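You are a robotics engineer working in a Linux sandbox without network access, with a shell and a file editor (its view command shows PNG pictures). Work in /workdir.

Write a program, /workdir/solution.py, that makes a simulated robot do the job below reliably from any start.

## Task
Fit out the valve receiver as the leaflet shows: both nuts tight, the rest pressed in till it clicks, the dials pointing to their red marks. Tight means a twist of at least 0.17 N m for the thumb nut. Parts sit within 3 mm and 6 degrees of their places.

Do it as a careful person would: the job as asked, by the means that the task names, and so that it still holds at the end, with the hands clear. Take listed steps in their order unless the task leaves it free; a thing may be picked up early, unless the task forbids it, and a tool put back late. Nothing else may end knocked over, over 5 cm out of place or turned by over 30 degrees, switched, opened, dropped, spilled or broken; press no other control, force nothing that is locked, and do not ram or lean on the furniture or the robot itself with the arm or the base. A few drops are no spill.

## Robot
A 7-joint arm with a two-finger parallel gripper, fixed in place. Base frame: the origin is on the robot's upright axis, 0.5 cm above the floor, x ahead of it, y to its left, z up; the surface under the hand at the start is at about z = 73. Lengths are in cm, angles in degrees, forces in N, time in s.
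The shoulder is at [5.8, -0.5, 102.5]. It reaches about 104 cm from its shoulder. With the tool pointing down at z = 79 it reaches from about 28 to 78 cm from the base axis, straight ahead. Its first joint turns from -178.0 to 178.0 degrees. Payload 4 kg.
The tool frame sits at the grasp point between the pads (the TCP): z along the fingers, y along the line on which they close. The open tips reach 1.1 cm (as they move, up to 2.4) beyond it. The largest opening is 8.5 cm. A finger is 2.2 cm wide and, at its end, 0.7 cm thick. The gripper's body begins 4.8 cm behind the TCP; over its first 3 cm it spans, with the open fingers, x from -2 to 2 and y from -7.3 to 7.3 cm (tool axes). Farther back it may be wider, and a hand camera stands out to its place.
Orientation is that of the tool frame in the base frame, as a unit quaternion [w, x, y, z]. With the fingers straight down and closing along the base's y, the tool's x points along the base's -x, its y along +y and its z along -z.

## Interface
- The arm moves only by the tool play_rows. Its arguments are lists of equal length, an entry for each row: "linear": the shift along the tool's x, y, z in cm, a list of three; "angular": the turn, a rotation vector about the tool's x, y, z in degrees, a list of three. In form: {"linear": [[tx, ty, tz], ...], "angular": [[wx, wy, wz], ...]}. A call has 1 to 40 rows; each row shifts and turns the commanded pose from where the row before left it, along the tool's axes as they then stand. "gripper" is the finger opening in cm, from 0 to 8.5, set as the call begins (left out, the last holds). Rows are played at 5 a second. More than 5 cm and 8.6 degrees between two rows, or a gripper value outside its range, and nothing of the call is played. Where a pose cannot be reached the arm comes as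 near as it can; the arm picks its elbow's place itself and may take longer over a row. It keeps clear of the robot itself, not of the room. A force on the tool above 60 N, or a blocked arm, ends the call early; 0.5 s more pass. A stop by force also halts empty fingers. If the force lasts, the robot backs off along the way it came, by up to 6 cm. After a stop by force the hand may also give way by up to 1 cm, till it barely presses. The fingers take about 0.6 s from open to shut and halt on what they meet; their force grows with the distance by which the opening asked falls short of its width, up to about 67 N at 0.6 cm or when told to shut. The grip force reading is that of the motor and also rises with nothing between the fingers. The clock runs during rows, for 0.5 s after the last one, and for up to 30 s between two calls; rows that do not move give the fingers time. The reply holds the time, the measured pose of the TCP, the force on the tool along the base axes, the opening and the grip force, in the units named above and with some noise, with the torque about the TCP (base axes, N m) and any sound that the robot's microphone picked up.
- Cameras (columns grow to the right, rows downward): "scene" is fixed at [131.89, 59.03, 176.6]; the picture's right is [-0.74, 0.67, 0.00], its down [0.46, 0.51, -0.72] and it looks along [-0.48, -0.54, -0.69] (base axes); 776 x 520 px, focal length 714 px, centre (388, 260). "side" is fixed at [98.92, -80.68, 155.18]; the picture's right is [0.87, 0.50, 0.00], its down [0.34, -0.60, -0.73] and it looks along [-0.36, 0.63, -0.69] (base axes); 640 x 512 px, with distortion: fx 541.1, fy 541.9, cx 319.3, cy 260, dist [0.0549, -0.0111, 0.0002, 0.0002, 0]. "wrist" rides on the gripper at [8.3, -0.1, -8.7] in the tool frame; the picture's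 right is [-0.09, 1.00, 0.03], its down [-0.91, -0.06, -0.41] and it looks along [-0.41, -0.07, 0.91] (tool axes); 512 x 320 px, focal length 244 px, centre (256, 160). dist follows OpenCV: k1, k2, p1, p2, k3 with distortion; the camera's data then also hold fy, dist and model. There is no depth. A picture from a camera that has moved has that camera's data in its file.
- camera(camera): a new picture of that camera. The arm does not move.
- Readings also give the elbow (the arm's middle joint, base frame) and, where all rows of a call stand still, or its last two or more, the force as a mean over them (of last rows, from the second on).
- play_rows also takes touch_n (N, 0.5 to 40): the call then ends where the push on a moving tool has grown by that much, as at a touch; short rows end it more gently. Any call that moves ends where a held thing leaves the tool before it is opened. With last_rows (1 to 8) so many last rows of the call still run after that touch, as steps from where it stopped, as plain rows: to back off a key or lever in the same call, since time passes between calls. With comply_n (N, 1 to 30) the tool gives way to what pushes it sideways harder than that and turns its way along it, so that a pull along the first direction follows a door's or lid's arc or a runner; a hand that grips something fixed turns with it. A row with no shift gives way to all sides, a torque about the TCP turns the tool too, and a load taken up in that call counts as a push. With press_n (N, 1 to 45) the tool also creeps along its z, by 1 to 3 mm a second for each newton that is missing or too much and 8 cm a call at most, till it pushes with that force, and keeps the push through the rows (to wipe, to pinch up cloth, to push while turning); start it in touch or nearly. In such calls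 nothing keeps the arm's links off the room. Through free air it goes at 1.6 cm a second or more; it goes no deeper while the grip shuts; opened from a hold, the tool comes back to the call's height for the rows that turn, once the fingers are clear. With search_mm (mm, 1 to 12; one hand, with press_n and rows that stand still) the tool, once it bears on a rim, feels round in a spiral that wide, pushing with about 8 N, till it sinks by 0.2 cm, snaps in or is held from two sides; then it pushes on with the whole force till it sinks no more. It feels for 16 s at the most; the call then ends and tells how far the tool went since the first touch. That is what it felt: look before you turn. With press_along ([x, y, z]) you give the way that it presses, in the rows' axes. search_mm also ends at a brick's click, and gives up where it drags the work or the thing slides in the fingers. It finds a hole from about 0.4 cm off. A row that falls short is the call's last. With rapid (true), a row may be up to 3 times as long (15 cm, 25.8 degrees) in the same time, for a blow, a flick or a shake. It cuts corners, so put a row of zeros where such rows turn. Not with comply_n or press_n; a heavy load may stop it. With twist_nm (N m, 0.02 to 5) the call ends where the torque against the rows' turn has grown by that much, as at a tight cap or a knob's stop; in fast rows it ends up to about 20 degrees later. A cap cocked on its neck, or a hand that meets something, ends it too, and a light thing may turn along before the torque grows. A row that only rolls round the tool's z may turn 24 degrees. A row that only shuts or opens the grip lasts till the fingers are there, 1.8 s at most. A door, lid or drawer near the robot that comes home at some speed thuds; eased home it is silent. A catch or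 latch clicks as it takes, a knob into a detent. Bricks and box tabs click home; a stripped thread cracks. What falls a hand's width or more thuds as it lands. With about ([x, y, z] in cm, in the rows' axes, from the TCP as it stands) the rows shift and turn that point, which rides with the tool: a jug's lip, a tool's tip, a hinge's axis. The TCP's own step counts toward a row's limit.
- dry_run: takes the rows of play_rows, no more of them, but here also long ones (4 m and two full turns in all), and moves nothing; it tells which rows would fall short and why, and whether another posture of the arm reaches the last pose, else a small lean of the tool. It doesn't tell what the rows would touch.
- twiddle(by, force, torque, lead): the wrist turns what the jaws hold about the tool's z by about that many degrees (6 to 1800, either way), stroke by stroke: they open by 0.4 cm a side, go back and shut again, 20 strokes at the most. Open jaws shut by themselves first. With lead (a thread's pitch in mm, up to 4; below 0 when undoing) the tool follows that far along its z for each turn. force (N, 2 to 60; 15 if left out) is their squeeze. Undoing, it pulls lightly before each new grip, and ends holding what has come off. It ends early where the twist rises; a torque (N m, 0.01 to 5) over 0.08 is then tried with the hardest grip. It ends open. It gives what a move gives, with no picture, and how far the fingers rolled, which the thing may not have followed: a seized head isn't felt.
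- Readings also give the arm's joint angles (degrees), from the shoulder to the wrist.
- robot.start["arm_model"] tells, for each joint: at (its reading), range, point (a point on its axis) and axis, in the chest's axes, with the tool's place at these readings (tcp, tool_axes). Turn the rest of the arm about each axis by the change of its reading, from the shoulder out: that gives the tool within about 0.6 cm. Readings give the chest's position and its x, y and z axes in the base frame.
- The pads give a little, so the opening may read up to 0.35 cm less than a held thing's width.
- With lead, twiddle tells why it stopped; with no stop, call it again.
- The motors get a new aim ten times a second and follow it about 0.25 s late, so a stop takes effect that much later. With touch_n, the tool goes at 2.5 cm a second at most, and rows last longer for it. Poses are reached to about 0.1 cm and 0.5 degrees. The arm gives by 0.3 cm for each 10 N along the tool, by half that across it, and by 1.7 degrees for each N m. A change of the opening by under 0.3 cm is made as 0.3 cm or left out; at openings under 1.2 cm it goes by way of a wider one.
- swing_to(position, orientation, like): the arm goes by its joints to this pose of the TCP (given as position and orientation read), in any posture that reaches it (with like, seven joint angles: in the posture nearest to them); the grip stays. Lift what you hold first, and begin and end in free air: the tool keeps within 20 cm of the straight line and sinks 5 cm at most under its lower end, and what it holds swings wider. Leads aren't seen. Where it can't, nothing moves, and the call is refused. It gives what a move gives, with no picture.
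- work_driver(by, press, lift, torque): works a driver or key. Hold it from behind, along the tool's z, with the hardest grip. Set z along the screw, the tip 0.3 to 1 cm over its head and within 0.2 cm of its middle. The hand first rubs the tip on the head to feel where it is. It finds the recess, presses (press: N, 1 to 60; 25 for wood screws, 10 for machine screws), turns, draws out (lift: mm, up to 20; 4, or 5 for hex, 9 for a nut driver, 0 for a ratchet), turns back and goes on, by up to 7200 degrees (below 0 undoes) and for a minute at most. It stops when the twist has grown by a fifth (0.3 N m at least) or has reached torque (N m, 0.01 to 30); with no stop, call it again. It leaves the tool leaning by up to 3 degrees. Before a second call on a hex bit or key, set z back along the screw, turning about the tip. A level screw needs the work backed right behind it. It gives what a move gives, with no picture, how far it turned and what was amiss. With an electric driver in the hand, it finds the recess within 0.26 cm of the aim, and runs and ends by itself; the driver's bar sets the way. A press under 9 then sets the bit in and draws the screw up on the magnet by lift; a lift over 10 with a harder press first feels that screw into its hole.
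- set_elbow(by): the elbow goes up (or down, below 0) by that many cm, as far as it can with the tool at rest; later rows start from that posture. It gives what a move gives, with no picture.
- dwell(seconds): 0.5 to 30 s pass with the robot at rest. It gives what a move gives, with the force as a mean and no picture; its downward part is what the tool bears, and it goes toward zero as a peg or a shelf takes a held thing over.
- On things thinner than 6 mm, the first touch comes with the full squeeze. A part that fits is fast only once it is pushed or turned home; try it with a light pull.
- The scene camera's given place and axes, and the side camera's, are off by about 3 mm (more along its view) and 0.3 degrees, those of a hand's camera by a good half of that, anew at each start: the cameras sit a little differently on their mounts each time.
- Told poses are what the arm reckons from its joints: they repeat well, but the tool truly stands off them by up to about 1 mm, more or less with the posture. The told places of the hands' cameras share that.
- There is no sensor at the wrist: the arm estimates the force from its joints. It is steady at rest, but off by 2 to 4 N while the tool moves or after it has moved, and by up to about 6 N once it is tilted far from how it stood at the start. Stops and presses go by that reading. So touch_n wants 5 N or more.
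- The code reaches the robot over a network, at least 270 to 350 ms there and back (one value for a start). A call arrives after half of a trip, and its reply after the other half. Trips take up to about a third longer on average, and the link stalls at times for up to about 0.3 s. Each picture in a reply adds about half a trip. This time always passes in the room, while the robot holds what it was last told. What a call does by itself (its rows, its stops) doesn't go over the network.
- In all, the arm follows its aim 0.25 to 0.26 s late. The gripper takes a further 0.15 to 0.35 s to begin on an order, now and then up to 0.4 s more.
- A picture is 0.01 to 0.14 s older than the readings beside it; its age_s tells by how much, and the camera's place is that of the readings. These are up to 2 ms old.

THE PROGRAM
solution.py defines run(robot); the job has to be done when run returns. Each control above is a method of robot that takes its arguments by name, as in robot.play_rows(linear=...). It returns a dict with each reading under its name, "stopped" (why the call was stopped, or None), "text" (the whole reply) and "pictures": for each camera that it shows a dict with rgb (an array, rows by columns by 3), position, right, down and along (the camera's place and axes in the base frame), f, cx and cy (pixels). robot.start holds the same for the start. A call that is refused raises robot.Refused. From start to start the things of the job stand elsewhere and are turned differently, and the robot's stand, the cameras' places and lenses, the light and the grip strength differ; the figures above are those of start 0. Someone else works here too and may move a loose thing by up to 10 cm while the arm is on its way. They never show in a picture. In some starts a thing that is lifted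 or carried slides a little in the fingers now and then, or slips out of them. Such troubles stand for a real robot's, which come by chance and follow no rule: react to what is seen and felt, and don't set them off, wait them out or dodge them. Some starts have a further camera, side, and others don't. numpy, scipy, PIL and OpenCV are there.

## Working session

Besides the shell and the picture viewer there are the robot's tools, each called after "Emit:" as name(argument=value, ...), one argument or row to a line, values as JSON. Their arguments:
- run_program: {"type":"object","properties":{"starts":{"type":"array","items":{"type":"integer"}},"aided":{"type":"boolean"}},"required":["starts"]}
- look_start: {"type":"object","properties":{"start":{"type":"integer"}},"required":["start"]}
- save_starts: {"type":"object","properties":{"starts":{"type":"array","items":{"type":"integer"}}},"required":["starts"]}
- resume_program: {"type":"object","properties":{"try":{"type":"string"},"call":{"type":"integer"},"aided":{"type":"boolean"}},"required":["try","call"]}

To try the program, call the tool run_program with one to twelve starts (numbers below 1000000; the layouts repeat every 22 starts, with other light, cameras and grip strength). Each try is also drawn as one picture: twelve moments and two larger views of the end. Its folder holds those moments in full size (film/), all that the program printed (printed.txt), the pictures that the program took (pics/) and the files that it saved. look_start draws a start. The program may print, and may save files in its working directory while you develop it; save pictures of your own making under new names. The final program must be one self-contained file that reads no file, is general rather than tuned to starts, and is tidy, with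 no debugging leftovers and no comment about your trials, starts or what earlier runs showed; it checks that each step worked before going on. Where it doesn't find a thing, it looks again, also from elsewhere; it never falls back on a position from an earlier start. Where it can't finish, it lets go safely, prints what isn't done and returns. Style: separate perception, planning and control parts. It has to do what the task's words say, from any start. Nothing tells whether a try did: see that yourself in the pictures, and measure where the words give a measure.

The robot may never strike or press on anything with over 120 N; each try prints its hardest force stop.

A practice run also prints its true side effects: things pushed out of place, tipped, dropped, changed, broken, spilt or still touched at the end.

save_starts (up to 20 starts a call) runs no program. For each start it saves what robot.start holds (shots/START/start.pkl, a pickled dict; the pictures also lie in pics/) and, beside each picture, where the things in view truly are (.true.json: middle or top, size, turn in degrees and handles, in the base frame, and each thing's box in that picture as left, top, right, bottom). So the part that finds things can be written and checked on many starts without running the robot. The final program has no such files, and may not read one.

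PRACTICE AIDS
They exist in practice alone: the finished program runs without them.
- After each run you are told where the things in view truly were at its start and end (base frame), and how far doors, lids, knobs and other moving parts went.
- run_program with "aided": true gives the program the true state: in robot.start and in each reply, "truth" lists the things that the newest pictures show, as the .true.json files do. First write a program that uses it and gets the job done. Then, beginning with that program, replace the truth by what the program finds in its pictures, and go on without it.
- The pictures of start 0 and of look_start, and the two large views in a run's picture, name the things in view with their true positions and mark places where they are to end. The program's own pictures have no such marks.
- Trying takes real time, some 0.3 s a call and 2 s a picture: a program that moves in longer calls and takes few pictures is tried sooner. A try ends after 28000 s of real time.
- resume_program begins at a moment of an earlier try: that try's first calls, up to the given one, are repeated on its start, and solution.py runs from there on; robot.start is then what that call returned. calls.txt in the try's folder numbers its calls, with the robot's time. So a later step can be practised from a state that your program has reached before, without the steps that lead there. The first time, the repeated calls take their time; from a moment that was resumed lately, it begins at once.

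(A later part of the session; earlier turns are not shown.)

```bash
cd /workdir; cat src/40_perception.py
```

```text
# ======================================================================================
# Perception: the things on the bench
# ======================================================================================

NOMINAL_TABLE = 73.0
GONE, FOUND, CLEAR = 0.15, 0.35, 0.6


@dataclass(eq=False)
class Part:
    kind: Kind
    shape: Shape
    seat: tuple
    pose: Pose = None
    quality: float = 0.0
    last_seen: np.ndarray = None
    seated: bool = False
    home: bool = False
    done: bool = False
    effort: int = 0
    presses: int = 0
    trouble: str = "it is not fast in its place"
    tried: list = field(default_factory=list)    # tool poses at which it has been handled without getting it seated

    @property
    def middle(self):
        return self.pose(self.shape.middle)

    @property
    def depth(self):
        return self.kind.depth * self.shape.scale

    def settle(self, home):
        """Notes whether a press has brought it home; a nut or a dial is then still to be turned."""
        self.seated = self.home = home
        self.done = home and self.kind not in (NUT, DIAL)


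def level_grid(centre, half, step):
    ticks = [np.arange(-h, h + step / 2, step) for h in np.broadcast_to(half, 2)]
    x, y = np.meshgrid(*ticks, indexing="ij")
    return np.dstack([x, y, 0 * x]) + centre


def vote_map(views, material, grid, known=(), within=None):
    """The vote for a material, from -1 to 1, at each point of a grid. Near views count most, known bodies not at all."""
    total, count = 0.0, 0.0
    for view in views:
        cells = view.cells(view.project(grid))
        weight = view.uncovered(known, within)[cells] * unit(view.camera.t - grid)[..., 2] ** 4
        total = total + view.vote(material)[cells] / 100 * weight
        count = count + weight
    return (total - 0.02) / (count + 0.02)


def peaks(values, grid, radius):
    """The strengths and grid points of blobs of about this radius."""
    cells = radius / norm((grid[0, 1] - grid[0, 0])[:2])
    blobs = cv2.GaussianBlur(values, (0, 0), 0.5 * cells) - 0.8 * cv2.GaussianBlur(values, (0, 0), 1.5 * cells)
    tops = (blobs >= cv2.dilate(blobs, np.ones((2 * int(cells) + 1,) * 2))) & (blobs > 0.04)
    return list(zip(blobs[tops], grid[tops]))


def strongest(finds, apart, count):
    """The points of the strongest finds, no two closer on the table than apart."""
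    points = []
    for _, point in sorted(finds, key=lambda find: -find[0]):
        if len(points) < count and all(norm((point - other)[:2]) > apart for other in points):
            points.append(point)
    return points


def spun(shape, middle, rest=np.eye(3), step=15):
    """Poses of a shape with its middle at a point, turned all the way round."""
    return [Pose(R @ rest, middle) @ Pose(t=-shape.middle) for R in turn(np.outer(np.arange(0, 360, step), Z))]


def spot_board(views):
    """The board's rough pose (either way round) from its colour, or None."""
    grid = level_grid((20, 0, NOMINAL_TABLE + 1.3), 95, 1.0)
    teal = (vote_map(views, "teal", grid) > 0).astype(np.uint8)
    teal = cv2.morphologyEx(teal, cv2.MORPH_OPEN, np.ones((3, 3)))
    groups = cv2.connectedComponents(cv2.dilate(teal, np.ones((35, 35))))[1] * teal
    if teal.sum() < 250:
        return None
    points = grid[groups == 1 + np.argmax(np.bincount(groups.ravel())[1:])]
    (x, y), (width, depth), angle = cv2.minAreaRect(points[:, :2].astype(np.float32))
    return Pose(turn(Z * (angle + 90 * (width < depth))), (x, y, grid[0, 0, 2]))


def quality(shape, pose, views, screens=()):
    """How well the views bear out a shape at a pose: about 1 for a clear find, about 0 for nothing."""
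    total = weight = 0.0
    for view in views:
        tracing = Tracing(shape, pose, view, screens)
        if len(tracing.points) > 5:
            colours = rough_scores(shape, pose.R[None], pose(shape.middle)[None], [view])[0, 0]
            total += tracing.share * (1.2 * tracing.evidence(pose) + 0.3 * colours + 0.4 * tracing.contrast(pose))
            weight += tracing.share
    return total / max(weight + 0.1, 1.0)


@dataclass
class Hold:
    """How a part sits in the hand: its pose and the pinch's middle in the tool frame."""
    pose: Pose
    contact: np.ndarray
    width: float
    cost: float
    expected: Pose = None


def squeezed(part, hold):
    """The pose in the hand into which the closing pads bring a part; None if they get no firm hold of it."""
    closing, scale = hold.pose.R[1], part.shape.scale
    gaps = [norm(hold.pose(pinch.point * scale) - hold.contact) for pinch in part.kind.pinches]
    lines = [(pinch, side * axis) for pinch, gap in zip(part.kind.pinches, gaps) if gap == min(gaps)
             for axis in pinch.axes or [unit(closing * [1, 1, 0])] for side in (1, -1)]
    pinch, axis = max(lines, key=lambda line: line[1] @ closing)
    if angle_between(axis, closing) > 25 or np.isinf(pinch.cost):
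        return None
    pose = hold.pose.turned(turn_onto(hold.pose.R @ axis, Y), hold.contact)
    return pose.shifted(-Y * pose(pinch.point * scale)[1])


def refit_hold(part, hold, view):
    """Measures how a part sits in the hand; returns the quality of the fit and whether the part has slid."""
    def fitted(start, slide, tip):
        along = unit(start.axis * [1, 0, 1] + Z * 1e-6)
        frame = Pose(np.c_[np.cross(Y, along), Y, along], hold.contact)
        doubt = [slide, 0.05, slide, 1.5, tip, 0.01 if part.kind.is_round else 1.5, 0.015]
        fit = fit_edges(part.shape, start, views, doubt, frame=frame)
        eye = views[0].camera.t
        as_seen = Pose(fit.pose.R, eye + (fit.pose.t - eye) / fit.growth)
        return quality(part.shape, as_seen, views) - 0.002 * angle_between(fit.pose.axis, hold.expected.axis), fit.pose

    views = [view.from_tool()]
    mark, hold.pose = fitted(hold.expected, 0.06, 3)
    across_sight = unit(np.cross(Y, hold.contact - views[0].camera.t))
    others = [fitted(hold.expected.shifted(across_sight * slide), 0.08, 3) for slide in (-0.7, -0.35, 0.35, 0.7)]
    if mark < CLEAR:
        others += [fitted(hold.expected.turned(turn(Y * tip), hold.contact), 0.08, 5) for tip in (-36, -24, -12, 12, 24, 36)]
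    if max(mark, *(other_mark for other_mark, _ in others)) < FOUND:
        others += [fitted(fit_roughly(part.shape, [hold.pose], views, [0.5, 0.05, 0.5], [spread, 25, spread])[1], 0.3, 8)
                   for spread in (2, 15)]
    other_mark, other = max(others, key=first)
    slid = other_mark > max(mark + 0.2, FOUND)
    change = hold.pose @ hold.expected.inverse; far = other @ hold.expected.inverse  #dbg
    log('hold q %.2f' % mark, change(hold.contact) - hold.contact, turn_vector(change.R), 'other %.2f' % other_mark, far(hold.contact) - hold.contact, turn_vector(far.R), 'SLID' * bool(slid))  #dbg
    if slid:
        mark, hold.pose, hold.expected = other_mark, other, other
    part.pose = view.tool @ hold.pose
    return mark, slid


def follow(shape, pose, views, near, tilt, screens):
    """Fits a large thing that may have been pushed or rocked a little, with the most care near a point."""
    def fitted(start, reaches):
        return fit_edges(shape, start, views, [0.2, 0.2, 0.1, tilt, tilt, 0.5], reaches, screens, Pose(t=near))

    fit = fitted(pose, (6, 5, 4, 3, 2, 1.5))
    if fit.support < 0.36:
        starts = [pose.shifted(level(angle) * 0.6) for angle in range(0, 360, 60)]
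        starts += [pose.turned(turn(Z * angle), near) for angle in (-12, -8, -4, 4, 8, 12)]
        starts += [pose.turned(turn(unit(np.cross(Z, near - pose.t)) * angle), pose(Z * shape.bounds[0]))
                   for angle in (-3, -1.5, 1.5, 3) if tilt > 0.1]
        other = max((fitted(start, (12, 9, 6, 4, 3, 2, 1.5)) for start in starts), key=lambda fit: fit.support)
        if other.support > fit.support + 0.03:
            return other
    return fit


class Bench:
    """Where everything on the table is."""

    def __init__(self):
        self.scale, self.table = 1.0, NOMINAL_TABLE
        self.board = self.cabinet = self.leaflet = None
        self.board_shape = self.holder_shape = self.cabinet_shape = self.table_outline = None
        self.leaflet_shape = Shape(leaflet_solids(), spacing=1.2)
        self.cloth = np.empty((0, 3))
        self.parts = []
        self.headroom = 28    # how high over the table there may be things that are not yet known

    def place(self, frame, seat):
        return frame @ Pose(turn(Z * seat[3]), np.array(seat[:3]) * self.scale)

    def holders(self, kind):
        """The poses in which a kind of part can stand in the holders on the board."""
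        return [self.place(self.board, (*seat, 0)) for kinds, seat in HOLDERS if kind in kinds]

    def holder_at(self, kind, pose):
        """The holder in which a part with this pose stands, or None."""
        return next((holder for holder in self.holders(kind) if norm(pose.t - holder.t) < 0.5 and pose.axis[2] > 0.98), None)

    def base(self, point):
        return self.cabinet if self.over_cabinet(point) else self.board

    def ground(self, points):
        """The height of the table or the board under each point."""
        on_board = (np.abs(self.board.inverse(points))[..., :2] < self.board_shape.bounds[1, :2]).all(-1)
        return np.where(on_board, self.board.t[2], self.table)

    def safe_ground(self, points):
        return np.full(points.shape[:-1], self.table + self.headroom) if self.headroom else self.ground(points)

    def on_table(self, points):
        sides = ConvexHull(self.table_outline[:, :2]).equations
        return (points[..., :2] @ sides[:, :2].T + sides[:, 2] < 0).all(-1)

    def over_cabinet(self, points, margin=0.0):
        return (np.abs(self.cabinet.inverse(points))[..., :2] < self.cabinet_shape.bounds[1, :2] + margin).all(-1)

    def screens(self, but=None, near=None):
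        """The bodies that may hide something (near a point) from a camera."""
        return [(self.cabinet_shape, self.cabinet), (self.leaflet_shape, self.leaflet)] + [
            (part.shape, part.pose) for part in self.parts if part.pose and part is not but
            and (near is None or 1.0 < norm(part.middle - near) < part.shape.radius + 6)]

    @property
    def lost(self):
        return [part for part in self.parts if not part.pose]

    def neighbours(self, part, gap):
        """The loose parts near a part, the nearest first."""
        gaps = {other: norm(other.middle - part.middle) - other.shape.radius
                for other in self.parts if other is not part and other.pose and not other.seated}
        return sorted((other for other in gaps if gaps[other] < gap), key=gaps.get)

    def without(self, parts):
        bench = copy(self)
        bench.parts = [part for part in self.parts if part not in parts]
        return bench

    def obstacles(self, but=None):
        """Points on all that the arm has to keep clear of."""
        bodies = [(self.holder_shape, self.board)] + self.screens(but)
        cloth = [self.cloth + shift for shift in product((-0.4, 0.4), (-0.4, 0.4), [1])]
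        return np.vstack([pose(shape.cloud) for shape, pose in bodies if pose] + cloth)

    def find_board(self, views):
        """Finds the board, and with it the table's height and the size of the whole kit."""
        rough = spot_board(views)
        if rough is None:
            return False
        best = None
        for scale, half_turn in product((0.93, 0.97, 1.01), (0, 180)):
            shape = Shape(board_solids(), scale, 0.9)
            pose = rough @ Pose(turn(Z * half_turn))
            for reaches in ((20, 14, 10, 7), (5, 3, 2, 1.5)):
                fit = fit_edges(shape, pose, views, [3, 3, 1, 0.01, 0.01, 3, 0.03], reaches)
                pose, scale = fit.pose, scale * fit.growth
                shape = Shape(board_solids(), scale, 0.9)
            if best is None or fit.support > best[0]:
                best = fit.support, pose, scale
        support, self.board, scale = best
        self.set_scale(scale)
        return support > 0.25

    def set_scale(self, scale):
        self.scale, self.table = scale, self.board.t[2] - 0.8 * scale
        self.board_shape = Shape(board_solids(), self.scale, 0.5)
        self.holder_shape = Shape(board_solids()[1:], self.scale)
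        self.cabinet_shape = Shape(cabinet_solids(), self.scale, 0.5)
        shapes = {kind: Shape(kind.solids, self.scale) for step in STEPS for kind, _ in step}
        self.parts = [Part(kind, shapes[kind], seat) for step in STEPS for kind, seat in step]

    def find_leaflet(self, views):
        """The leaflet stands along the board's edge."""
        beside = self.board @ Pose(t=(0, 13, self.table - self.board.t[2]))
        _, moved = fit_roughly(self.leaflet_shape, [beside], views, [3, 3, 0], [0, 0, 6])
        fits = [fit_edges(self.leaflet_shape, pose, views, [2, 2, 0.01, 0.01, 0.01, 3], (6, 4, 3, 2), frame=pose)
                for pose in (beside, moved)]
        self.leaflet = max(fits, key=lambda fit: fit.support).pose

    def find_cloth(self, views):
        """Points that fill the space where all views show purple cloth."""
        plan = self.board(level_grid((0, 0, 0), (80, 40), 1.5)).reshape(-1, 3)
        plan = plan[vote_map(views, "purple", plan) > -0.2]
        points = np.vstack([plan + Z * height for height in np.arange(0, 12, 1.5)])
        self.cloth = points[vote_map(views, "purple", points) > 0.3] if len(plan) > 20 else points[:0]

    def find_cabinet(self, views):
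        """Finds the black panel with the white sockets."""
        def fitted(pose):
            return fit_edges(shape, pose, seen, [1, 1, 1, 3, 3, 5], (6, 4, 3, 2, 1.5))

        shape = self.cabinet_shape
        grid = level_grid((*self.board.t[:2], self.board.t[2] + 5.4 * self.scale), 55, 1.5)
        black = vote_map(views, "black", grid, [(self.leaflet_shape, self.leaflet)], self.table_outline)
        for point in strongest(peaks(black, grid, 10), 8, 4) + [grid.mean((0, 1))]:
            seen = self.views_of(point, views, [])
            seeds = np.array_split(spun(shape, point + Z * shape.middle[2], step=10), 6)
            best = max((fitted(fit_roughly(shape, group, seen, [3, 3, 0.3], [1, 1, 10])[1]) for group in seeds),
                       key=lambda fit: fit.support)
            best = max((fitted(self.place(best.pose, (slip, 0, 0, angle))) for slip in (-5.5, 0, 5.5) for angle in (0, 180)),
                       key=lambda fit: fit.support)
            fitted_parts = [(part.shape, self.place(best.pose, part.seat)) for part in self.parts if part.seated]
            log('cabinet q', quality(shape, best.pose, seen, fitted_parts))  #dbg
            if quality(shape, best.pose, seen, fitted_parts) > 0.85 - 0.015 * len(fitted_parts):
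                self.move_cabinet(best.pose)
                return True
        return False

    def views_of(self, point, views, screens, count=3):
        """The nearest views that show a point well."""
        around = point + 1.2 * np.array([X, Y, -X, -Y])
        clear = [view for view in views if view.shows(around).all() and not any(
            shape.hides(pose.inverse(point[None] + Z), pose.inverse(view.camera.t))[0] for shape, pose in screens)]
        return sorted(clear, key=lambda view: norm(view.camera.t - point))[:count]

    def floor(self, points):
        return np.where(self.over_cabinet(points), self.cabinet.t[2], self.ground(points))

    def oddness(self, part, pose):
        """A penalty for a pose in which the part would float, sink into the bench or stand on edge."""
        points = pose(part.shape.vertices)
        clearance = (points[:, 2] - (self.floor if self.over_cabinet(points).all() else self.ground)(points)).min()
        ups = [R[2] for R in turn(np.array([0 * Z, *part.kind.rests]))]
        if part.kind.period == 180:
            lean = min(angle_between(np.abs(pose.R[2]), np.abs(up)) for up in ups)
        else:
            lean = min(abs(angle_between(pose.axis, Z) - angle_between(up, Z)) for up in ups)
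        propped = max(0.6, 0.05 * part.shape.radius ** 2)
        return max(0.8 * (-0.3 - clearance), 0.3 * (clearance - propped), 0) + min((lean / 80) ** 2, 0.15)

    def resting(self, part, cue):
        """The ways in which a part may rest on level ground with one material's middle over the origin."""
        points, labels, names = part.shape.patches
        key = points[labels == names.index(cue)].mean(0)
        return [Pose(rest, -rest @ key - Z * ((part.shape.vertices - key) @ rest[2]).min())
                for rest in turn(np.array([0 * Z, *part.kind.rests]))], key

    def fitted(self, part, pose, views, screens=(), reaches=(3, 2, 1.5), tilt=5):
        """The (quality, pose) of a part after its edges are fitted."""
        pose = fit_edges(part.shape, pose, views, [0.3] * 3 + [tilt, tilt, 5], reaches, screens,
                         Pose(t=pose(part.shape.middle))).pose
        return quality(part.shape, pose, views, screens) - self.oddness(part, pose), pose

    def sharpen(self, part, pose, views, screens):
        """The best (quality, pose) among a pose, tipped versions of it and those that look much the same.

        A pose in which the part stands or lies flat is taken if it is nearly as good.
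        """
        def best_of(poses, tilt=5):
            return max((self.fitted(part, pose, views, screens, (4, 3, 2, 1.5, 1.2), tilt) for pose in poses), key=first)

        body = part.shape.solids[0].bounds.mean(0)
        _, pose = best_of([pose] + [pose.turned(turn(level(a) * 14), pose(body)) for a in (0, 120, 240)])
        twins = [pose @ Pose().turned(turn(vector), body) for vector in part.kind.twins]
        if len(twins) > 3:
            twins.sort(key=lambda twin: -quality(part.shape, twin, views))
        mark, pose = best_of([pose] + twins[:3])
        up = max((pose.R @ axis for axis in ([Z, Y, -Y] if part.kind.period == 180 else [Z])), key=lambda axis: axis[2])
        if angle_between(up, Z) < 25:
            flat_mark, flat = best_of([pose.turned(turn_onto(up, Z), pose(body))], 0.01)
            if flat_mark > mark - 0.05:
                return max(mark, flat_mark), flat
        return mark, pose

    def tumbled(self, part, middle, views, screens):
        """The best (quality, pose) of a part near a point, however it is turned."""
        seeds = [Pose(R, middle) @ Pose(t=-part.shape.middle) for R in Rotation.random(1200, 0).as_matrix()]
        poses = [fit_roughly(part.shape, group, views, [0.15 * part.shape.radius] * 3, [12] * 3)[1]
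                 for group in np.array_split(seeds, 60)]
        finds = sorted((self.fitted(part, pose, views, screens) for pose in poses), key=first)
        return max((self.sharpen(part, pose, views, screens) for _, pose in finds[-4:]), key=first)

    def candidates(self, part, views, cue, point):
        """The (quality, pose, views) of a part for each way in which it may rest at a point."""
        seen = self.views_of(point, views, self.screens(part, point))
        for rest in self.resting(part, cue)[0] if seen else []:
            seeds = [Pose(R, (*point[:2], self.floor(point))) @ rest for R in turn(np.outer(range(0, 360, 10), Z))]
            score, pose = fit_roughly(part.shape, seeds, seen, np.array([0.2, 0.2, 0.1]) * part.shape.radius,
                                      [7, 7, 15], give_up=0.05)
            if score > 0.2:
                yield *self.fitted(part, pose, seen), seen

    def askew(self, part, views, grid):
        """The (quality, pose, views) of a part that may lean on something, at the likeliest places."""
        for point in self.places(part, part.kind.cues[0], views, grid, 2):
            screens = self.screens(part, point)
            if len(seen := self.views_of(point, views, screens)) > 1:
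                yield *self.tumbled(part, point, seen, screens), seen

    def in_holders(self, part, views, centre, radius):
        """The (quality, pose, views) of a part for each holder near a point in which it may stand."""
        for pose in self.holders(part.kind):
            middle = pose(part.shape.middle)
            if norm((middle - centre)[:2]) < radius and (seen := self.views_of(middle, views, self.screens(part, middle))):
                yield *self.fitted(part, pose, seen), seen

    def is_free(self, part, pose):
        """Whether a part could be at a pose without being inside something else."""
        points = pose(part.shape.skin(0.5)[0])
        points = points[points[:, 2] > points[:, 2].min() + 0.4]
        return not any(shape.holds(placed.inverse(points), margin).mean() > 0.3 for shape, placed, margin in [
            (self.holder_shape, self.board, 0.15), *[(*body, 0.3) for body in self.screens(part)]])

    def places(self, part, cue, views, grid, count):
        """Where over a grid of points, on the table or on the cabinet, one of the part's materials shows."""
        x, y, _ = np.moveaxis(self.leaflet.inverse(grid), -1, 0)
        on_cabinet = grid[0, 0, 2] > self.table + 3
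        open_table = (self.over_cabinet(grid) == on_cabinet) & ((np.abs(x) > 21) | (y < 0.5)) & (
            cv2.blur(vote_map(views, "purple", grid + Z), (5, 5)) < -0.2)
        rests, key = self.resting(part, cue)
        known = self.screens()[int(on_cabinet):] + [(self.holder_shape, self.board)] * (cue in ("amber", "brass", "yellow"))
        finds = []
        for height in {round(rest(key)[2] + 0.5 + extra) for rest, extra in [(rests[0], 1), *product(rests, [0])]}:
            votes = np.maximum(vote_map(views, cue, grid + Z * height, known, self.table_outline), -0.2) + 0.2
            finds += peaks(votes * open_table, grid + Z * height, min(0.55 * part.shape.radius, 2.2))
        return strongest(finds, 1.5, count)

    def find_parts(self, parts, views, centre, half, on_cabinet=False, fallen=None):
        """Looks for these parts round a point, the large ones first and the clearest finds first."""
        height = self.cabinet.t[2] - 0.4 if on_cabinet else self.table + 0.4
        grid = Pose(self.board.R, (*centre[:2], height))(level_grid((0, 0, 0), half, 0.5))
        for part in parts:
            part.pose, part.quality = None, 0.0
        tried = {}
        leaning = next((list(self.askew(part, views, grid)) for part in parts if part.kind is fallen), [])
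        for size, needed in ((3.5, CLEAR), (2.5, CLEAR), (0, CLEAR), (2.5, FOUND), (0, FOUND)):
            wanted = [part for part in parts if part.pose is None and part.shape.radius > size * self.scale]
            finds = []
            for kind, part in {part.kind: part for part in wanted}.items():
                finds += [(kind, *find) for find in self.in_holders(part, views, centre, norm(np.ones(2) * half))]
                finds += [(kind, *find) for find in leaning if kind is fallen]
                for cue in kind.cues:
                    for point in self.places(part, cue, views, grid, 4 if needed == CLEAR else 12):
                        if (kind, cue, *point) not in tried:
                            tried[kind, cue, *point] = list(self.candidates(part, views, cue, point))
                        finds += [(kind, *find) for find in tried[kind, cue, *point]]
            for kind, mark, pose, seen in sorted(finds, key=lambda find: -find[1]):
                part = next((part for part in wanted if part.kind is kind and part.pose is None), None)
                if part and mark > needed - 0.15 and self.is_free(part, pose):
                    mark, pose = self.sharpen(part, pose, seen, self.screens(part, pose(part.shape.middle)))
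                    if mark > needed:
                        part.pose, part.quality = pose, mark

    def find_table(self, views):
        """The outline of the wood round the board."""
        grid = Pose(self.board.R, (*self.board.t[:2], self.table))(level_grid((0, 0, 0), (70, 45), 1.0))
        wood = sum(np.pad(view.table / 50 - 1, 1)[view.cells(view.project(grid))] * view.shows(grid) for view in views)
        beside_board = (np.abs(self.board.inverse(grid))[..., :2] < self.board_shape.bounds[1, :2] + 5).all(-1)
        areas = cv2.connectedComponents(cv2.morphologyEx(((wood > 0) | beside_board).astype(np.uint8),
                                                         cv2.MORPH_OPEN, np.ones((3, 3))))[1]
        inside = grid[areas == areas[70, 45]]
        self.table_outline = inside[ConvexHull(inside[:, :2]).vertices]

    def find_fixtures(self, views):
        """Finds all but the parts."""
        if not self.find_board(views):
            return False
        self.find_table(views)
        self.find_leaflet(views)
        self.find_cloth(views)
        if not self.find_cabinet(views):
            return False
        self.headroom = 14
        return True

    def refit(self, part, views):
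        """Finds a part anew in close views of the place where it was, and its neighbours with it."""
        part.last_seen = middle = part.middle
        for other in self.neighbours(part, 6):
            screens = self.screens(other, other.middle)
            if len(self.views_of(other.middle, views, screens)) > 1:
                other.last_seen = other.middle
                other.quality, pose = self.sharpen(other, other.pose, views, screens)
                log('neighbour', other.kind.name, '%.2f' % other.quality)  #dbg
                other.pose = pose if other.quality > GONE else None
        mark, pose = self.sharpen(part, part.pose, views, self.screens(part, middle))
        self.find_parts([part], views, middle, 4 if mark > CLEAR else 14, self.over_cabinet(middle))
        log('refit %.2f search %.2f' % (mark, part.quality))  #dbg
        if mark > max(part.quality, FOUND):
            part.pose, part.quality = pose, mark
        if part.quality < 0.9:
            mark, pose = self.tumbled(part, part.middle if part.pose else middle, views, self.screens(part, middle))
            log('tumbled %.2f' % mark)  #dbg
            if mark > max(part.quality + 0.03, FOUND) and self.is_free(part, pose):
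                part.pose, part.quality = pose, mark
        self.find_parts([other for other in self.lost if other is not part], views, middle, 12)
        if part.pose and part.kind in VALVES:
            if socket := self.holder_at(part.kind, part.pose) or norm(self.misfit(part).t[:2]) < 0.3 and self.seat(part):
                part.pose = Pose(turn_onto(socket.axis, part.pose.axis) @ socket.R, part.pose.t)
            else:
                part.pose = fit_roll(part.shape, part.pose, views)

    def confirm(self, part, view):
        """Corrects a part's pose by a last view from the hand over it; False if it is no longer there."""
        screens = self.screens(part, part.middle)
        part.pose = fit_edges(part.shape, part.pose, [view], [0.1, 0.1, 0.02, 0.3, 0.3, 0.5, 0.015],
                              screens=screens, frame=Pose(t=part.middle)).pose
        return quality(part.shape, part.pose, [view], screens) > GONE

    def refit_board(self, views, near):
        fit = follow(self.board_shape, self.board, views, near, 0.001, self.screens())
        log('board', (fit.pose @ self.board.inverse)(near) - near, 'support %.2f' % fit.support)  #dbg
        if fit.support > 0.2:
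            self.board, self.table = fit.pose, fit.pose.t[2] - 0.8 * self.scale

    def refit_cabinet(self, views, near):
        """Measures the cabinet anew, with the most care near a point; False if the views show that it is not there."""
        screens = [(part.shape, part.pose) for part in self.parts if part.pose and self.over_cabinet(part.middle, 3)]
        share = max(Tracing(self.cabinet_shape, self.cabinet, view, screens).share for view in views)
        if share < (0.05 if self.over_cabinet(near) else 0.25):
            return True
        fit = follow(self.cabinet_shape, self.cabinet, views, near, 0.2, screens)
        change = fit.pose @ self.cabinet.inverse  #dbg
        log('cabinet', change(near) - near, turn_vector(change.R), 'support %.2f share %.2f' % (fit.support, share))  #dbg
        if fit.support > 0.15:
            self.move_cabinet(fit.pose)
        return fit.support > 0.15 or share < 0.2

    def seat(self, part):
        return self.place(self.cabinet, part.seat)

    def misfit(self, part):
        """A part's pose relative to its seat."""
        return self.seat(part).inverse @ part.pose

    def is_in_seat(self, part):
        misfit = self.misfit(part)
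        return norm(misfit.t[:2]) < 0.3 and abs(misfit.t[2]) < 0.75 * part.depth and angle_between(misfit.axis, Z) < 10

    def move_cabinet(self, pose):
        self.cabinet = pose
        for part in self.parts:
            if part.seated:
                part.pose = self.place(pose, part.seat)
```

```bash
cd /workdir; cat src/20_models.py src/50_space.py
```

```text
# ======================================================================================
# What the hand, the cabinet and the parts look like
# ======================================================================================

# The ranges of hue, saturation and value in which each material shows.
ANY_HUE = (0, 360)
COLOURS = {
    "amber": [((27, 50), (0.55, 1), (0.5, 1))],
    "beech": [((22, 55), (0.2, 0.6), (0.4, 1))],
    "black": [((-20, 70), (0, 0.58), (0, 0.38)), (ANY_HUE, (0, 0.25), (0, 0.38)), (ANY_HUE, (0, 1), (0, 0.08))],
    "blue": [((206, 235), (0.35, 0.9), (0.3, 1))],
    "brass": [((25, 55), (0.6, 1), (0.25, 1)), ((30, 65), (0.25, 1), (0.8, 1)),
              (ANY_HUE, (0, 0.4), (0.98, 1))],
    "brown": [((0, 29), (0.45, 0.95), (0.12, 0.48))],
    "gold": [((33, 56), (0.55, 0.95), (0.4, 1))],
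    "green": [((92, 145), (0.33, 0.8), (0.15, 0.85))],
    "maroon": [((-12, 18), (0.52, 1), (0.2, 0.78))],
    "mirror": [((-20, 70), (0, 0.6), (0, 0.26)), (ANY_HUE, (0, 0.25), (0, 0.35)), (ANY_HUE, (0, 1), (0, 0.15))],
    "orange": [((15, 40), (0.55, 1), (0.5, 1)), ((12, 30), (0.42, 1), (0.85, 1))],
    "purple": [((250, 325), (0.2, 1), (0.1, 1))],
    "red": [((-12, 15), (0.6, 1), (0.35, 1))],
    "silver": [(ANY_HUE, (0, 0.18), (0.3, 1))],
    "steel": [(ANY_HUE, (0, 0.4), (0.22, 1))],
    "table": [((10, 62), (0.2, 0.85), (0.4, 1))],
    "teal": [((150, 202), (0.3, 0.85), (0.2, 0.9))],
    "walnut": [((10, 50), (0.3, 0.9), (0.1, 0.6))],
    "white": [(ANY_HUE, (0, 0.3), (0.5, 1))],
    "yellow": [((22, 45), (0.48, 0.88), (0.3, 0.9))],
}


def tip_reach(opening):
    """How far the finger tips stand beyond the TCP."""
    return np.sqrt(33.05 - (opening / 2 - 0.57) ** 2) - 3.3


def finger_blocks(opening):
    """Both fingers as boxes (low corner, high corner) in the tool frame."""
    side, tip = opening / 2, tip_reach(opening)
    one = np.array([[[-1.1, side, tip - 3.8], [1.1, side + 0.8, tip]],
                    [[-0.7, side, tip - 3.8], [0.7, side + 1.35, tip - 0.7]],
                    [[-1.35, side + 0.3, tip - 6.0], [1.35, side + 1.9, tip - 3.7]],
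                    [[-1.35, side + 0.3, tip - 6.2], [1.35, side + 3.1, tip - 4.4]]])
    return np.concatenate([one, np.sort(one * [1, -1, 1], 1)])


def body_blocks(opening):
    """The rest of the hand: finger links, housing, cable box, wrist camera and the arm's own camera."""
    side, tip = opening / 2, tip_reach(opening)
    blocks = [(-2, 2, side + 1.4, -8, tip - 4.6), (-1.4, 1.4, 0.55 * side + 5, -8, tip - 6.2),
              (-2, 2, 0.25 * side + 6.2, -10.5, -5.6), (-3.7, 3.7, 2.2, -17, -6.6), (-2.9, 2.9, 3.9, -17, -6.6),
              (-6.5, 0, 2.1, -13, -8), (0, 10.5, 2.0, -13.5, -7.6), (0, 7.3, 4.6, -19, -13.8)]
    return np.array([[[x0, -half, z0], [x1, half, z1]] for x0, x1, half, z0, z1 in blocks])


def pad_solids(opening):
    """The pads, each a rubber sheet on a plate with rounded tip corners."""
    outline = np.array([[1.1, -3.75], [1.1, -0.3], [1.0, -0.1], [0.8, 0], [-0.8, 0], [-1.0, -0.1],
                        [-1.1, -0.3], [-1.1, -3.75]]) + [0, tip_reach(opening)]
    rings = np.array([np.c_[outline, np.full(8, opening / 2 + depth)] for depth in (0, 0.12, 0.72)])
    return [Solid(rings @ np.c_[-side * X, Z, side * Y].T, ["black", "steel"]) for side in (1, -1)]


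ONE_PIN = [(0, 0)]
TWO_PINS = [(-0.8, 0), (0.8, 0)]
FOUR_PINS = list(product((-0.6, 0.6), repeat=2))


def pins(pattern):
    return [lathe("steel", [(0.08, -1.0), (0.15, -0.8), (0.15, 0)], (x, y, 0)) for x, y in pattern]


def socket(material, size, x, y, pattern, bore):
    return [box(material, (*size, 1.2), (x, y, 0))] + [disc("hole", bore, (x + a, y + b, 1.2)) for a, b in pattern]


def square_socket(material, side, height, x, y):
    return [box(material, (side, side, height), (x, y, 0)), box("hole", (1.24, 1.24, 0.004), (x, y, height))]


def cabinet_solids():
    solids = [box("black", (29.3, 15.35, 0.3), (0, 0, -0.3)), box("walnut", (29.9, 15.9, 5.0), (0, 0, -5.3))]
    for x in (-5.5, 0, 5.5):
        solids += socket("white", (3.26, 3.26), x, 5, FOUR_PINS, 0.17)
    for x, y in ((-2.8, 0.6), (2.8, 0.6), (-11.6, 6), (-11.6, 2)):
        solids += socket("white", (3.26, 1.66), x, y, TWO_PINS, 0.17)
    solids += socket("brass", (1.8, 1.8), 7.2, -4.4, ONE_PIN, 0.17) + square_socket("brass", 3.02, 1.7, -12, -2.8)
    for x in (-5.2, 1.8):
        solids += [lathe("brass", [(0.82, 0), (0.82, 0.2)], (x, -4.4, 0)),
                   lathe("brass", [(0.28, 0.2), (0.28, 1.4)], (x, -4.4, 0))]
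    solids += [lathe("brass", [(0.25, 0), (0.25, 1.7)], (12, y, 0)) for y in (-5, 5)]
    return solids + [disc("brass", 0.26, (x, y, 0.08)) for x in (-14.1, 14.1) for y in (-7.1, 7.1)]


def board_solids():
    solids = [box("teal", (71.8, 23.5, 0.8), (0, 0, -0.8)), box("beech", (0.6, 1.8, 4.2), (25.35, 7.2, 0))]
    for x in (-32.75, -26.05, -19.35):
        solids += socket("beech", (3, 3), x, 7, FOUR_PINS, 0.2)
    for x, y in ((-32.15, -6.8), (-25.75, -6.8), (-31.45, 0), (-21.95, 0)):
        solids += socket("beech", (3, 1.8), x, y, TWO_PINS, 0.2)
    solids += socket("beech", (1.6, 1.6), -19.45, -6.8, ONE_PIN, 0.2)
    return solids + square_socket("beech", 2.6, 1.5, 19.95, 7.2)


def leaflet_solids():
    return [box("white", (42, 0.1, 29.7), (0, 0, 0.3), turn(X * -30))]


def valve_solids(colour):
    profile = [(1.3, 0), (1.3, 2.15), (1.38, 2.7), (1.8, 4.6), (1.75, 5.58), (1.53, 6.3), (0.99, 7.05), (0.25, 7.45)]
    return [lathe(["brown"] + [colour] * 3 + ["mirror"] * 3, profile)] + pins(FOUR_PINS)


def coil_solids(colour, radius):
    ring = lathe(colour, [(radius, -0.7), (radius, 0.7)], (0, 0, radius + 1), turn(X * 90), 32)
    eyes = [disc("hole", radius - 1.25, (0, -0.7 * side, radius + 1), turn(X * 90 * side)) for side in (1, -1)]
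    return [ring, box("brown", (2.9, 1.4, 1.25))] + eyes + pins(TWO_PINS)


def condenser_solids():
    def ring(x, y, bevel, z):
        half = np.array([[x, y - bevel, z], [x - bevel, y, z], [bevel - x, y, z], [-x, y - bevel, z]])
        return np.vstack([half, half * [-1, -1, 1]])

    rings = [ring(1.24, 0.55, 0.01, 0), ring(1.38, 0.69, 0.14, 0.14), ring(1.38, 0.69, 0.14, 2.45), ring(1.24, 0.55, 0.01, 2.59)]
    return [Solid(rings, "blue")] + pins(TWO_PINS)


def pilot_solids():
    profile = [(0.7, 0), (0.7, 1.27), (0.8, 1.86), (0.6, 2.55), (0.25, 2.77)]
    return [lathe(["brass"] + ["amber"] * 3, profile)] + pins(ONE_PIN)


def nut_solids():
    return [lathe("brass", [(0.75, 0), (0.75, 0.5), (1.21, 0.63), (1.21, 1.78)]),
            disc("hole", 0.22, (0, 0, 1.78)), disc("hole", 0.22, (0, 0, 0), turn(X * 180))]


def dial_solids():
    return [lathe("brown", [(2.48, 0), (2.48, 0.12), (1.35, 0.5), (1.15, 2.12)], sides=32),
            box("white", (1.15, 0.27, 0.004), (0.54, 0, 2.17)),
            box("white", (1.05, 0.27, 0.004), (1.98, 0, 0.45), turn(Y * 10))]


def transformer_solids():
    return [box("steel", (2.6, 12.38, 0.36)), box("black", (4.12, 1.74, 3.82), (0, 0, 0.36)),
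            box("yellow", (2.74, 3.14, 2.05), (0, 0, 1.26))] + [disc("hole", 0.28, (0, y, 0.36)) for y in (-5, 5)]


def horn_solids():
    """The horn's mouth opens along +x; each station is (x, z, bend, radius)."""
    stations = [(0, 1.4, 0, 0.71), (0, 3, 2, 0.71), (0.18, 4.3, 20, 0.81), (0.76, 5.35, 45, 0.93),
                (1.45, 5.83, 60, 1.09), (2.4, 6.13, 72, 1.36), (3.6, 6.24, 86, 1.89), (4.5, 6.27, 90, 2.51),
                (5.3, 6.27, 90, 3.72), (5.41, 6.27, 90, 3.87), (5.52, 6.27, 90, 3.9), (5.53, 6.27, 90, 3.8)]
    rings = [Pose(turn(Y * bend), (x, 0, z))(circle(radius, 24)) for x, z, bend, radius in stations]
    neck = Solid(rings, ["maroon"] * 8 + ["brass"] * 2 + ["maroon"])
    return [neck, lathe("brass", [(1.08, 0), (1.08, 1.4)]), box("brass", (1.14, 1.14, 1.35), (0, 0, -1.35))]


@dataclass
class Pinch:
    """A place where the pads can hold a part, and the lines along which they get a firm hold there."""
    point: np.ndarray
    axes: list = None     # None for any line across a round part
    cost: float = 0.0     # infinite where the hold is only good enough for moving the part


@dataclass(eq=False)
class Kind:
    """A sort of part. Its frame has z up when it is fitted, and its origin where it meets its seat."""
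    name: str
    solids: list
    cues: list        # the materials that give it away
    period: int       # the turn about z that leaves it the same; 0 for any
    rests: list       # turns from upright into the ways it may lie
    twins: list       # turns about its body's middle that leave it looking much the same
    pinches: list
    depth: float = 1.0    # how far it goes into or onto its seat
    play: float = 2.0     # by how much it may be turned and still go in; 0 where its turn does not matter

    @property
    def is_round(self):
        return all(pinch.axes is None for pinch in self.pinches)


def valve(colour):
    return Kind(f"{colour} valve", valve_solids(colour), [colour, "mirror"], 90, [X * 82],
                [Z * a for a in range(-36, 46, 9) if a], [Pinch(Z * 4.9), Pinch(Z * 1.2, None, 1.0)], play=3)


def coil(colour, radius):
    return Kind(f"{colour} coil", coil_solids(colour, radius), [colour], 180, [X * 90, Y * 80], [],
                [Pinch(Z * 2 * radius, [Y]), Pinch(np.array([radius - 1, 0, radius + 1.5]), [Y], 1.2),
                 Pinch(Z * (radius + 1), [X], 0.3),
                 Pinch(Z * (radius + 1), [turn(Y * a) @ X for a in (-20, 20)], 1.0)])


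TRANSFORMER = Kind("transformer", transformer_solids(), ["black", "yellow"], 180, [Y * 90, X * 38], [],
                   [Pinch(Z * 3.0, [X]), Pinch(Z * 2.5, [Y], 0.2)], 1.7, 1)
NUT = Kind("thumb nut", nut_solids(), ["brass"], 0, [X * 90], [X * 180], [Pinch(Z * 1.3)], 1.3, 0)
CONDENSER = Kind("condenser", condenser_solids(), ["blue"], 180, [X * 90, Y * 90, X * 180],
                 [Y * 90, Y * 180, Y * 270], [Pinch(Z * 1.6, [X, Y])])
DIAL = Kind("dial", dial_solids(), ["brown"], 360, [X * 123, X * 180], [Z * a for a in range(12, 360, 12)],
            [Pinch(Z * 1.75), Pinch(Z * 0.06, None, np.inf)], 1.2, 0)
PILOT = Kind("pilot light", pilot_solids(), ["amber"], 0, [X * 88], [X * 180], [Pinch(Z * 1.5)], 1.0, 0)
HORN = Kind("horn", horn_solids(), ["maroon"], 360,
            [Y * 90] + [turn_vector(turn(X * 75 * side) @ turn(Z * 15 * side)) for side in (1, -1)], [],
            [Pinch(Z * 0.9), Pinch(Z * 3.0, None, 0.5), Pinch(np.array([0.4, 0, 5.0]), [Y], np.inf),
             Pinch(np.array([5.4, 0, 6.27]), [turn(X * a) @ Y for a in range(0, 180, 15)], np.inf)], 1.4)
ORANGE_COIL, GREEN_COIL = coil("orange", 2.1), coil("green", 2.7)
VALVES = RED_VALVE, GOLD_VALVE, SILVER_VALVE = valve("red"), valve("gold"), valve("silver")

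# The leaflet's steps in order; for each part its seat (x, y, z, turn) on the cabinet.
STEPS = [
    [(TRANSFORMER, (12, 0, 0, 0))],
    [(NUT, (12, 5, 0.4, 0)), (NUT, (12, -5, 0.4, 0))],
    [(CONDENSER, (-2.8, 0.6, 1.2, 0)), (CONDENSER, (2.8, 0.6, 1.2, 0))],
    [(DIAL, (-5.2, -4.4, 0.2, 90)), (DIAL, (1.8, -4.4, 0.2, 90))],
    [(PILOT, (7.2, -4.4, 1.2, 0))],
    [(ORANGE_COIL, (-11.6, 2, 1.2, 0)), (GREEN_COIL, (-11.6, 6, 1.2, 0))],
    [(GOLD_VALVE, (0, 5, 1.2, 0)), (RED_VALVE, (-5.5, 5, 1.2, 0)), (SILVER_VALVE, (5.5, 5, 1.2, 0))],
    [(HORN, (-12, -2.8, 1.85, -90))],
]

# The holders on the board in which parts can stand: which kinds they take, and their seats.
HOLDERS = [
    *[(VALVES, (x, 7, 1.2)) for x in (-32.75, -26.05, -19.35)],
    *[((CONDENSER, ORANGE_COIL, GREEN_COIL), (x, y, 1.2))
      for x, y in ((-32.15, -6.8), (-25.75, -6.8), (-31.45, 0), (-21.95, 0))],
    ((PILOT,), (-19.45, -6.8, 1.2)),
    ((HORN,), (19.95, 7.2, 1.63)),
]


# ======================================================================================
# Planning: the arm's postures and the room that it has
# ======================================================================================

UPPER_ARM, FOREARM, HAND_LENGTH, FULL_STRETCH = 42.07, 31.44, 30.95, 72.8
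JOINT_AXES = np.array([Z, Y, -Z, Y, -Z, Y, -Z])
EASY_JOINTS = np.array([[-150, -60, -150, 26, -145, -100, -145], [150, 100, 150, 130, 145, 100, 145]])
UTMOST_JOINTS = np.array([[-170, -90, -170, 12, -171, -114, -171], [170, 120, 170, 141, 171, 114, 171]])


class Arm:
    """The arm's kinematics, with the elbow kept up."""

    def __init__(self, start):
        self.shoulder = np.array(start["chest position"]) + 6 * X

    def postures(self, tools):
        """The joint angles for each tool pose, for both ways of turning the wrist."""
        wrist = (tools.t - tools.axis * HAND_LENGTH - self.shoulder).reshape(-1, 3)
        bend = np.arccos(np.clip((dot(wrist, wrist) - UPPER_ARM ** 2 - FOREARM ** 2) / (2 * UPPER_ARM * FOREARM), -1, 1))
        pan = np.arctan2(wrist[:, 1], wrist[:, 0])
        stoop = np.arctan2(norm(wrist[:, :2]), wrist[:, 2]) - np.arctan2(np.sin(bend), UPPER_ARM / FOREARM + np.cos(bend))
        M = Rotation.from_euler("ZY", np.c_[pan, stoop + bend]).as_matrix().swapaxes(1, 2) @ (tools.R * [-1, -1, 1])
        joints = np.degrees(np.c_[pan, stoop, 0 * pan, bend, np.arctan2(-M[:, 1, 2], M[:, 0, 2]),
                                  np.arccos(np.clip(M[:, 2, 2], -1, 1)), np.arctan2(-M[:, 2, 1], -M[:, 2, 0])])
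        return np.array([joints, wrap(joints * [1, 1, 1, 1, 1, -1, 1] + [0, 0, 0, 0, 180, 0, 180])])

    def chain(self, joints):
        """The elbows, wrists and tool poses for rows of joint angles."""
        turns = [turn(np.outer(angles, axis)) for angles, axis in zip(joints.T, JOINT_AXES)]
        upper = turns[0] @ turns[1]
        fore = upper @ turns[2] @ turns[3]
        hand = fore @ turns[4] @ turns[5] @ turns[6] * [-1, -1, 1]
        elbows = self.shoulder + UPPER_ARM * upper[..., 2]
        wrists = elbows + FOREARM * fore[..., 2]
        return elbows, wrists, Poses(hand, wrists + HAND_LENGTH * hand[..., 2])

    def spine(self, joints):
        """Points along the middle of the links, for rows of joint angles."""
        elbows, wrists, tools = self.chain(joints)
        knots = [0.7 * self.shoulder + 0.3 * elbows, elbows, wrists, tools.t - 18 * tools.axis]
        return np.concatenate([np.linspace(a, b, 9, axis=1) for a, b in zip(knots, knots[1:])], 1)

    def raised(self, tools, height):
        """Poses straight above others, drawn in as far as the arm's length demands."""
        wrists = tools.t - tools.axis * HAND_LENGTH - self.shoulder
        outward, stretch = wrists * [1, 1, 0], np.maximum(FULL_STRETCH, norm(wrists))
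        excess = norm(outward) - np.sqrt(np.maximum(stretch ** 2 - (wrists[..., 2] + height) ** 2, 0))
        return tools.shifted(Z * height - unit(outward) * np.maximum(excess, 0)[..., None])


def strain(joints):
    """The cost of postures near the joints' limits or with a straight wrist; infinite past the limits."""
    excess = np.maximum((joints[..., None, :] - EASY_JOINTS) / (UTMOST_JOINTS - EASY_JOINTS), 0).max(-2)
    cost = (excess ** 2).sum(-1) + np.maximum(1 - np.abs(joints[..., 5]) / 20, 0)
    return np.where(excess.max(-1) > 1, np.inf, cost)


def lattice(blocks, spacing):
    """Points over the outside of a body made of boxes."""
    points = np.vstack([list(product(*(np.linspace(low, high, int(np.ceil((high - low) / spacing)) + 1)
                                       for low, high in block.T))) for block in blocks])
    return points[~((points[:, None] > blocks[:, 0] + 0.01) & (points[:, None] < blocks[:, 1] - 0.01)).all(2).any(1)]


@cache
def hand_blocks(opening):
    """One finger and the rest of the hand as boxes, with some room round all but the pad."""
    fingers = finger_blocks(opening)
    return np.vstack([fingers[:2], np.vstack([fingers[2:4], body_blocks(opening)]) + [[-0.2], [0.2]]])


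@cache
def hand_points(opening):
    """Points close together on the pads, and farther apart on the rest of the hand."""
    fingers = finger_blocks(opening)
    return lattice(fingers[[0, 1, 4, 5]], 0.56), lattice(np.vstack([fingers[[2, 3, 6, 7]], body_blocks(opening)]), 1.4)


class Relief:
    """A map of the heights of all that stands round a point."""

    def __init__(self, ground, points, centre, half, cell):
        self.corner, self.cell, self.widened = centre[:2] - half, cell, {}
        self.heights = np.float32(ground(level_grid(centre, half, cell)))
        points = points[(np.abs(points - centre)[:, :2] < half - 1).all(1)]
        np.maximum.at(self.heights, self.cells(points), np.float32(points[:, 2]))

    def cells(self, points):
        return tuple(np.clip((points[..., k] - self.corner[k]) / self.cell + 0.5, 0, len(self.heights) - 1).astype(int)
                     for k in (0, 1))

    def gaps(self, points, margin):
        """For each set of points, how far it could sink if everything were wider by the margin."""
        if margin not in self.widened:
            reach = norm(level_grid((0, 0, 0), int(margin / self.cell), 1)) * self.cell <= margin
            self.widened[margin] = cv2.dilate(self.heights, reach.astype(np.uint8))
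        return (points[..., 2] - self.widened[margin][self.cells(points)]).min(-1)


class Room:
    """The free space over the bench, with one part (the one being handled) left out."""

    def __init__(self, arm, bench, but=None):
        self.arm, self.ground, self.points = arm, bench.safe_ground, bench.obstacles(but)
        self.relief = Relief(self.ground, self.points, arm.shoulder, 110, 0.4)
        self.swing_floor = bench.table + (12 if bench.lost else 7)
        self.close_ups = {}

    def close_up(self, point):
        """A finer relief round a point."""
        key = tuple(np.round(point[:2]))
        if key not in self.close_ups:
            self.close_ups[key] = Relief(self.ground, self.points, point, 13, 0.1)
        return self.close_ups[key]

    def arm_gaps(self, joints):
        return self.relief.gaps(self.arm.spine(joints), 4.0) - 4.6

    def hand_gaps(self, tools, opening, margin, load=np.empty((0, 3))):
        pads, body = hand_points(round(opening, 1))
        return self.relief.gaps(tools(np.vstack([pads[::5], body, load])), margin)

    def swing_is_clear(self, start, end, opening, load):
        joints = np.linspace(start, end, int(np.abs(end - start) @ [3, 3, 2, 2, 1, 1, 0.5] / 4) + 2)
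        tools = self.arm.chain(joints)[2]
        arm_gaps = self.arm_gaps(joints)
        return (tools(np.vstack([*hand_points(round(opening)), load]))[..., 2].min() > self.swing_floor
                and self.hand_gaps(tools, opening, 2.1, load).min() > 2.2
                and arm_gaps.min() >= min(2.0, *arm_gaps[[0, -1]]))

    def route(self, tool, joints, goal, wrist_way, opening, load):
        """How to get to a goal: a pose to rise to, and the posture to swing to before coming down; or None."""
        way = np.abs(self.arm.postures(tool)[:, 0] - joints).sum(1).argmin()
        for rise, fall in sorted(product((0, 3, 6, 9, 13, 18, 26, 36), repeat=2), key=sum):
            above = self.arm.raised(tool, rise)
            start = joints + wrap(self.arm.postures(above) - self.arm.postures(tool))[way, 0]
            end, arrival = (self.arm.postures(self.arm.raised(goal, height))[wrist_way, 0] for height in (fall, 0))
            if np.isfinite(strain(end)) and np.abs(end - arrival).max() < 70 and self.swing_is_clear(start, end, opening, load):
                return above, end
        return None

    def swing_legs(self, start, end):
        """The postures at which to break a swing so that the tool keeps near a straight line in each leg."""
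        path = self.arm.chain(np.linspace(start, end, 11))[2].t
        if norm(path - np.linspace(path[0], path[-1], 11)).max() < 14 and path[:, 2].min() > path[[0, -1], 2].min() - 3:
            return [end]
        return self.swing_legs(start, (start + end) / 2) + self.swing_legs((start + end) / 2, end)

    def viewpoint(self, mount, point, distance, joints, others, wanted):
        """A tool pose and wrist way for seeing a point from a wanted side, but not as the other views do; or None."""
        sides = np.array([Z] + [turn(level(a) * tilt) @ Z for tilt in (15, 30, 45, 58) for a in range(0, 360, 30)])
        sides, ups, ranges = map(np.array, zip(*product(sides, map(level, range(0, 360, 30)), (1, 1.2, 1.5, 2))))
        right = unit(np.cross(ups, sides))
        R = np.stack([right, np.cross(right, sides), -sides], 2) @ mount.R.T
        tools = Poses(R, point + sides * ranges[:, None] * distance - R @ mount.t)
        postures = self.arm.postures(tools)
        costs = strain(postures) + np.abs(postures - joints).max(-1) / 120 + 2 * ranges
        costs += np.min([(8 - 6 * side[2]) * (1 - sides @ side) for side in wanted], 0)
        costs += 4 * (self.relief.gaps(point + sides[:, None] * np.arange(2.0, 25)[:, None], 0.6) < 0)
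        for view in others:
            costs += 4 * np.maximum(1 - angle_between(sides, view.camera.t - point) / 50, 0)
        for way, index in zip(*np.unravel_index(np.argsort(costs, None)[:np.isfinite(costs).sum()], costs.shape)):
            if (all(self.hand_gaps(tools[[index]], opening, 1.7)[0] > 1.5 for opening in (8.5, 1.5))
                    and self.arm_gaps(postures[way, [index]])[0] > 1):
                return tools[index], way
        return None
```

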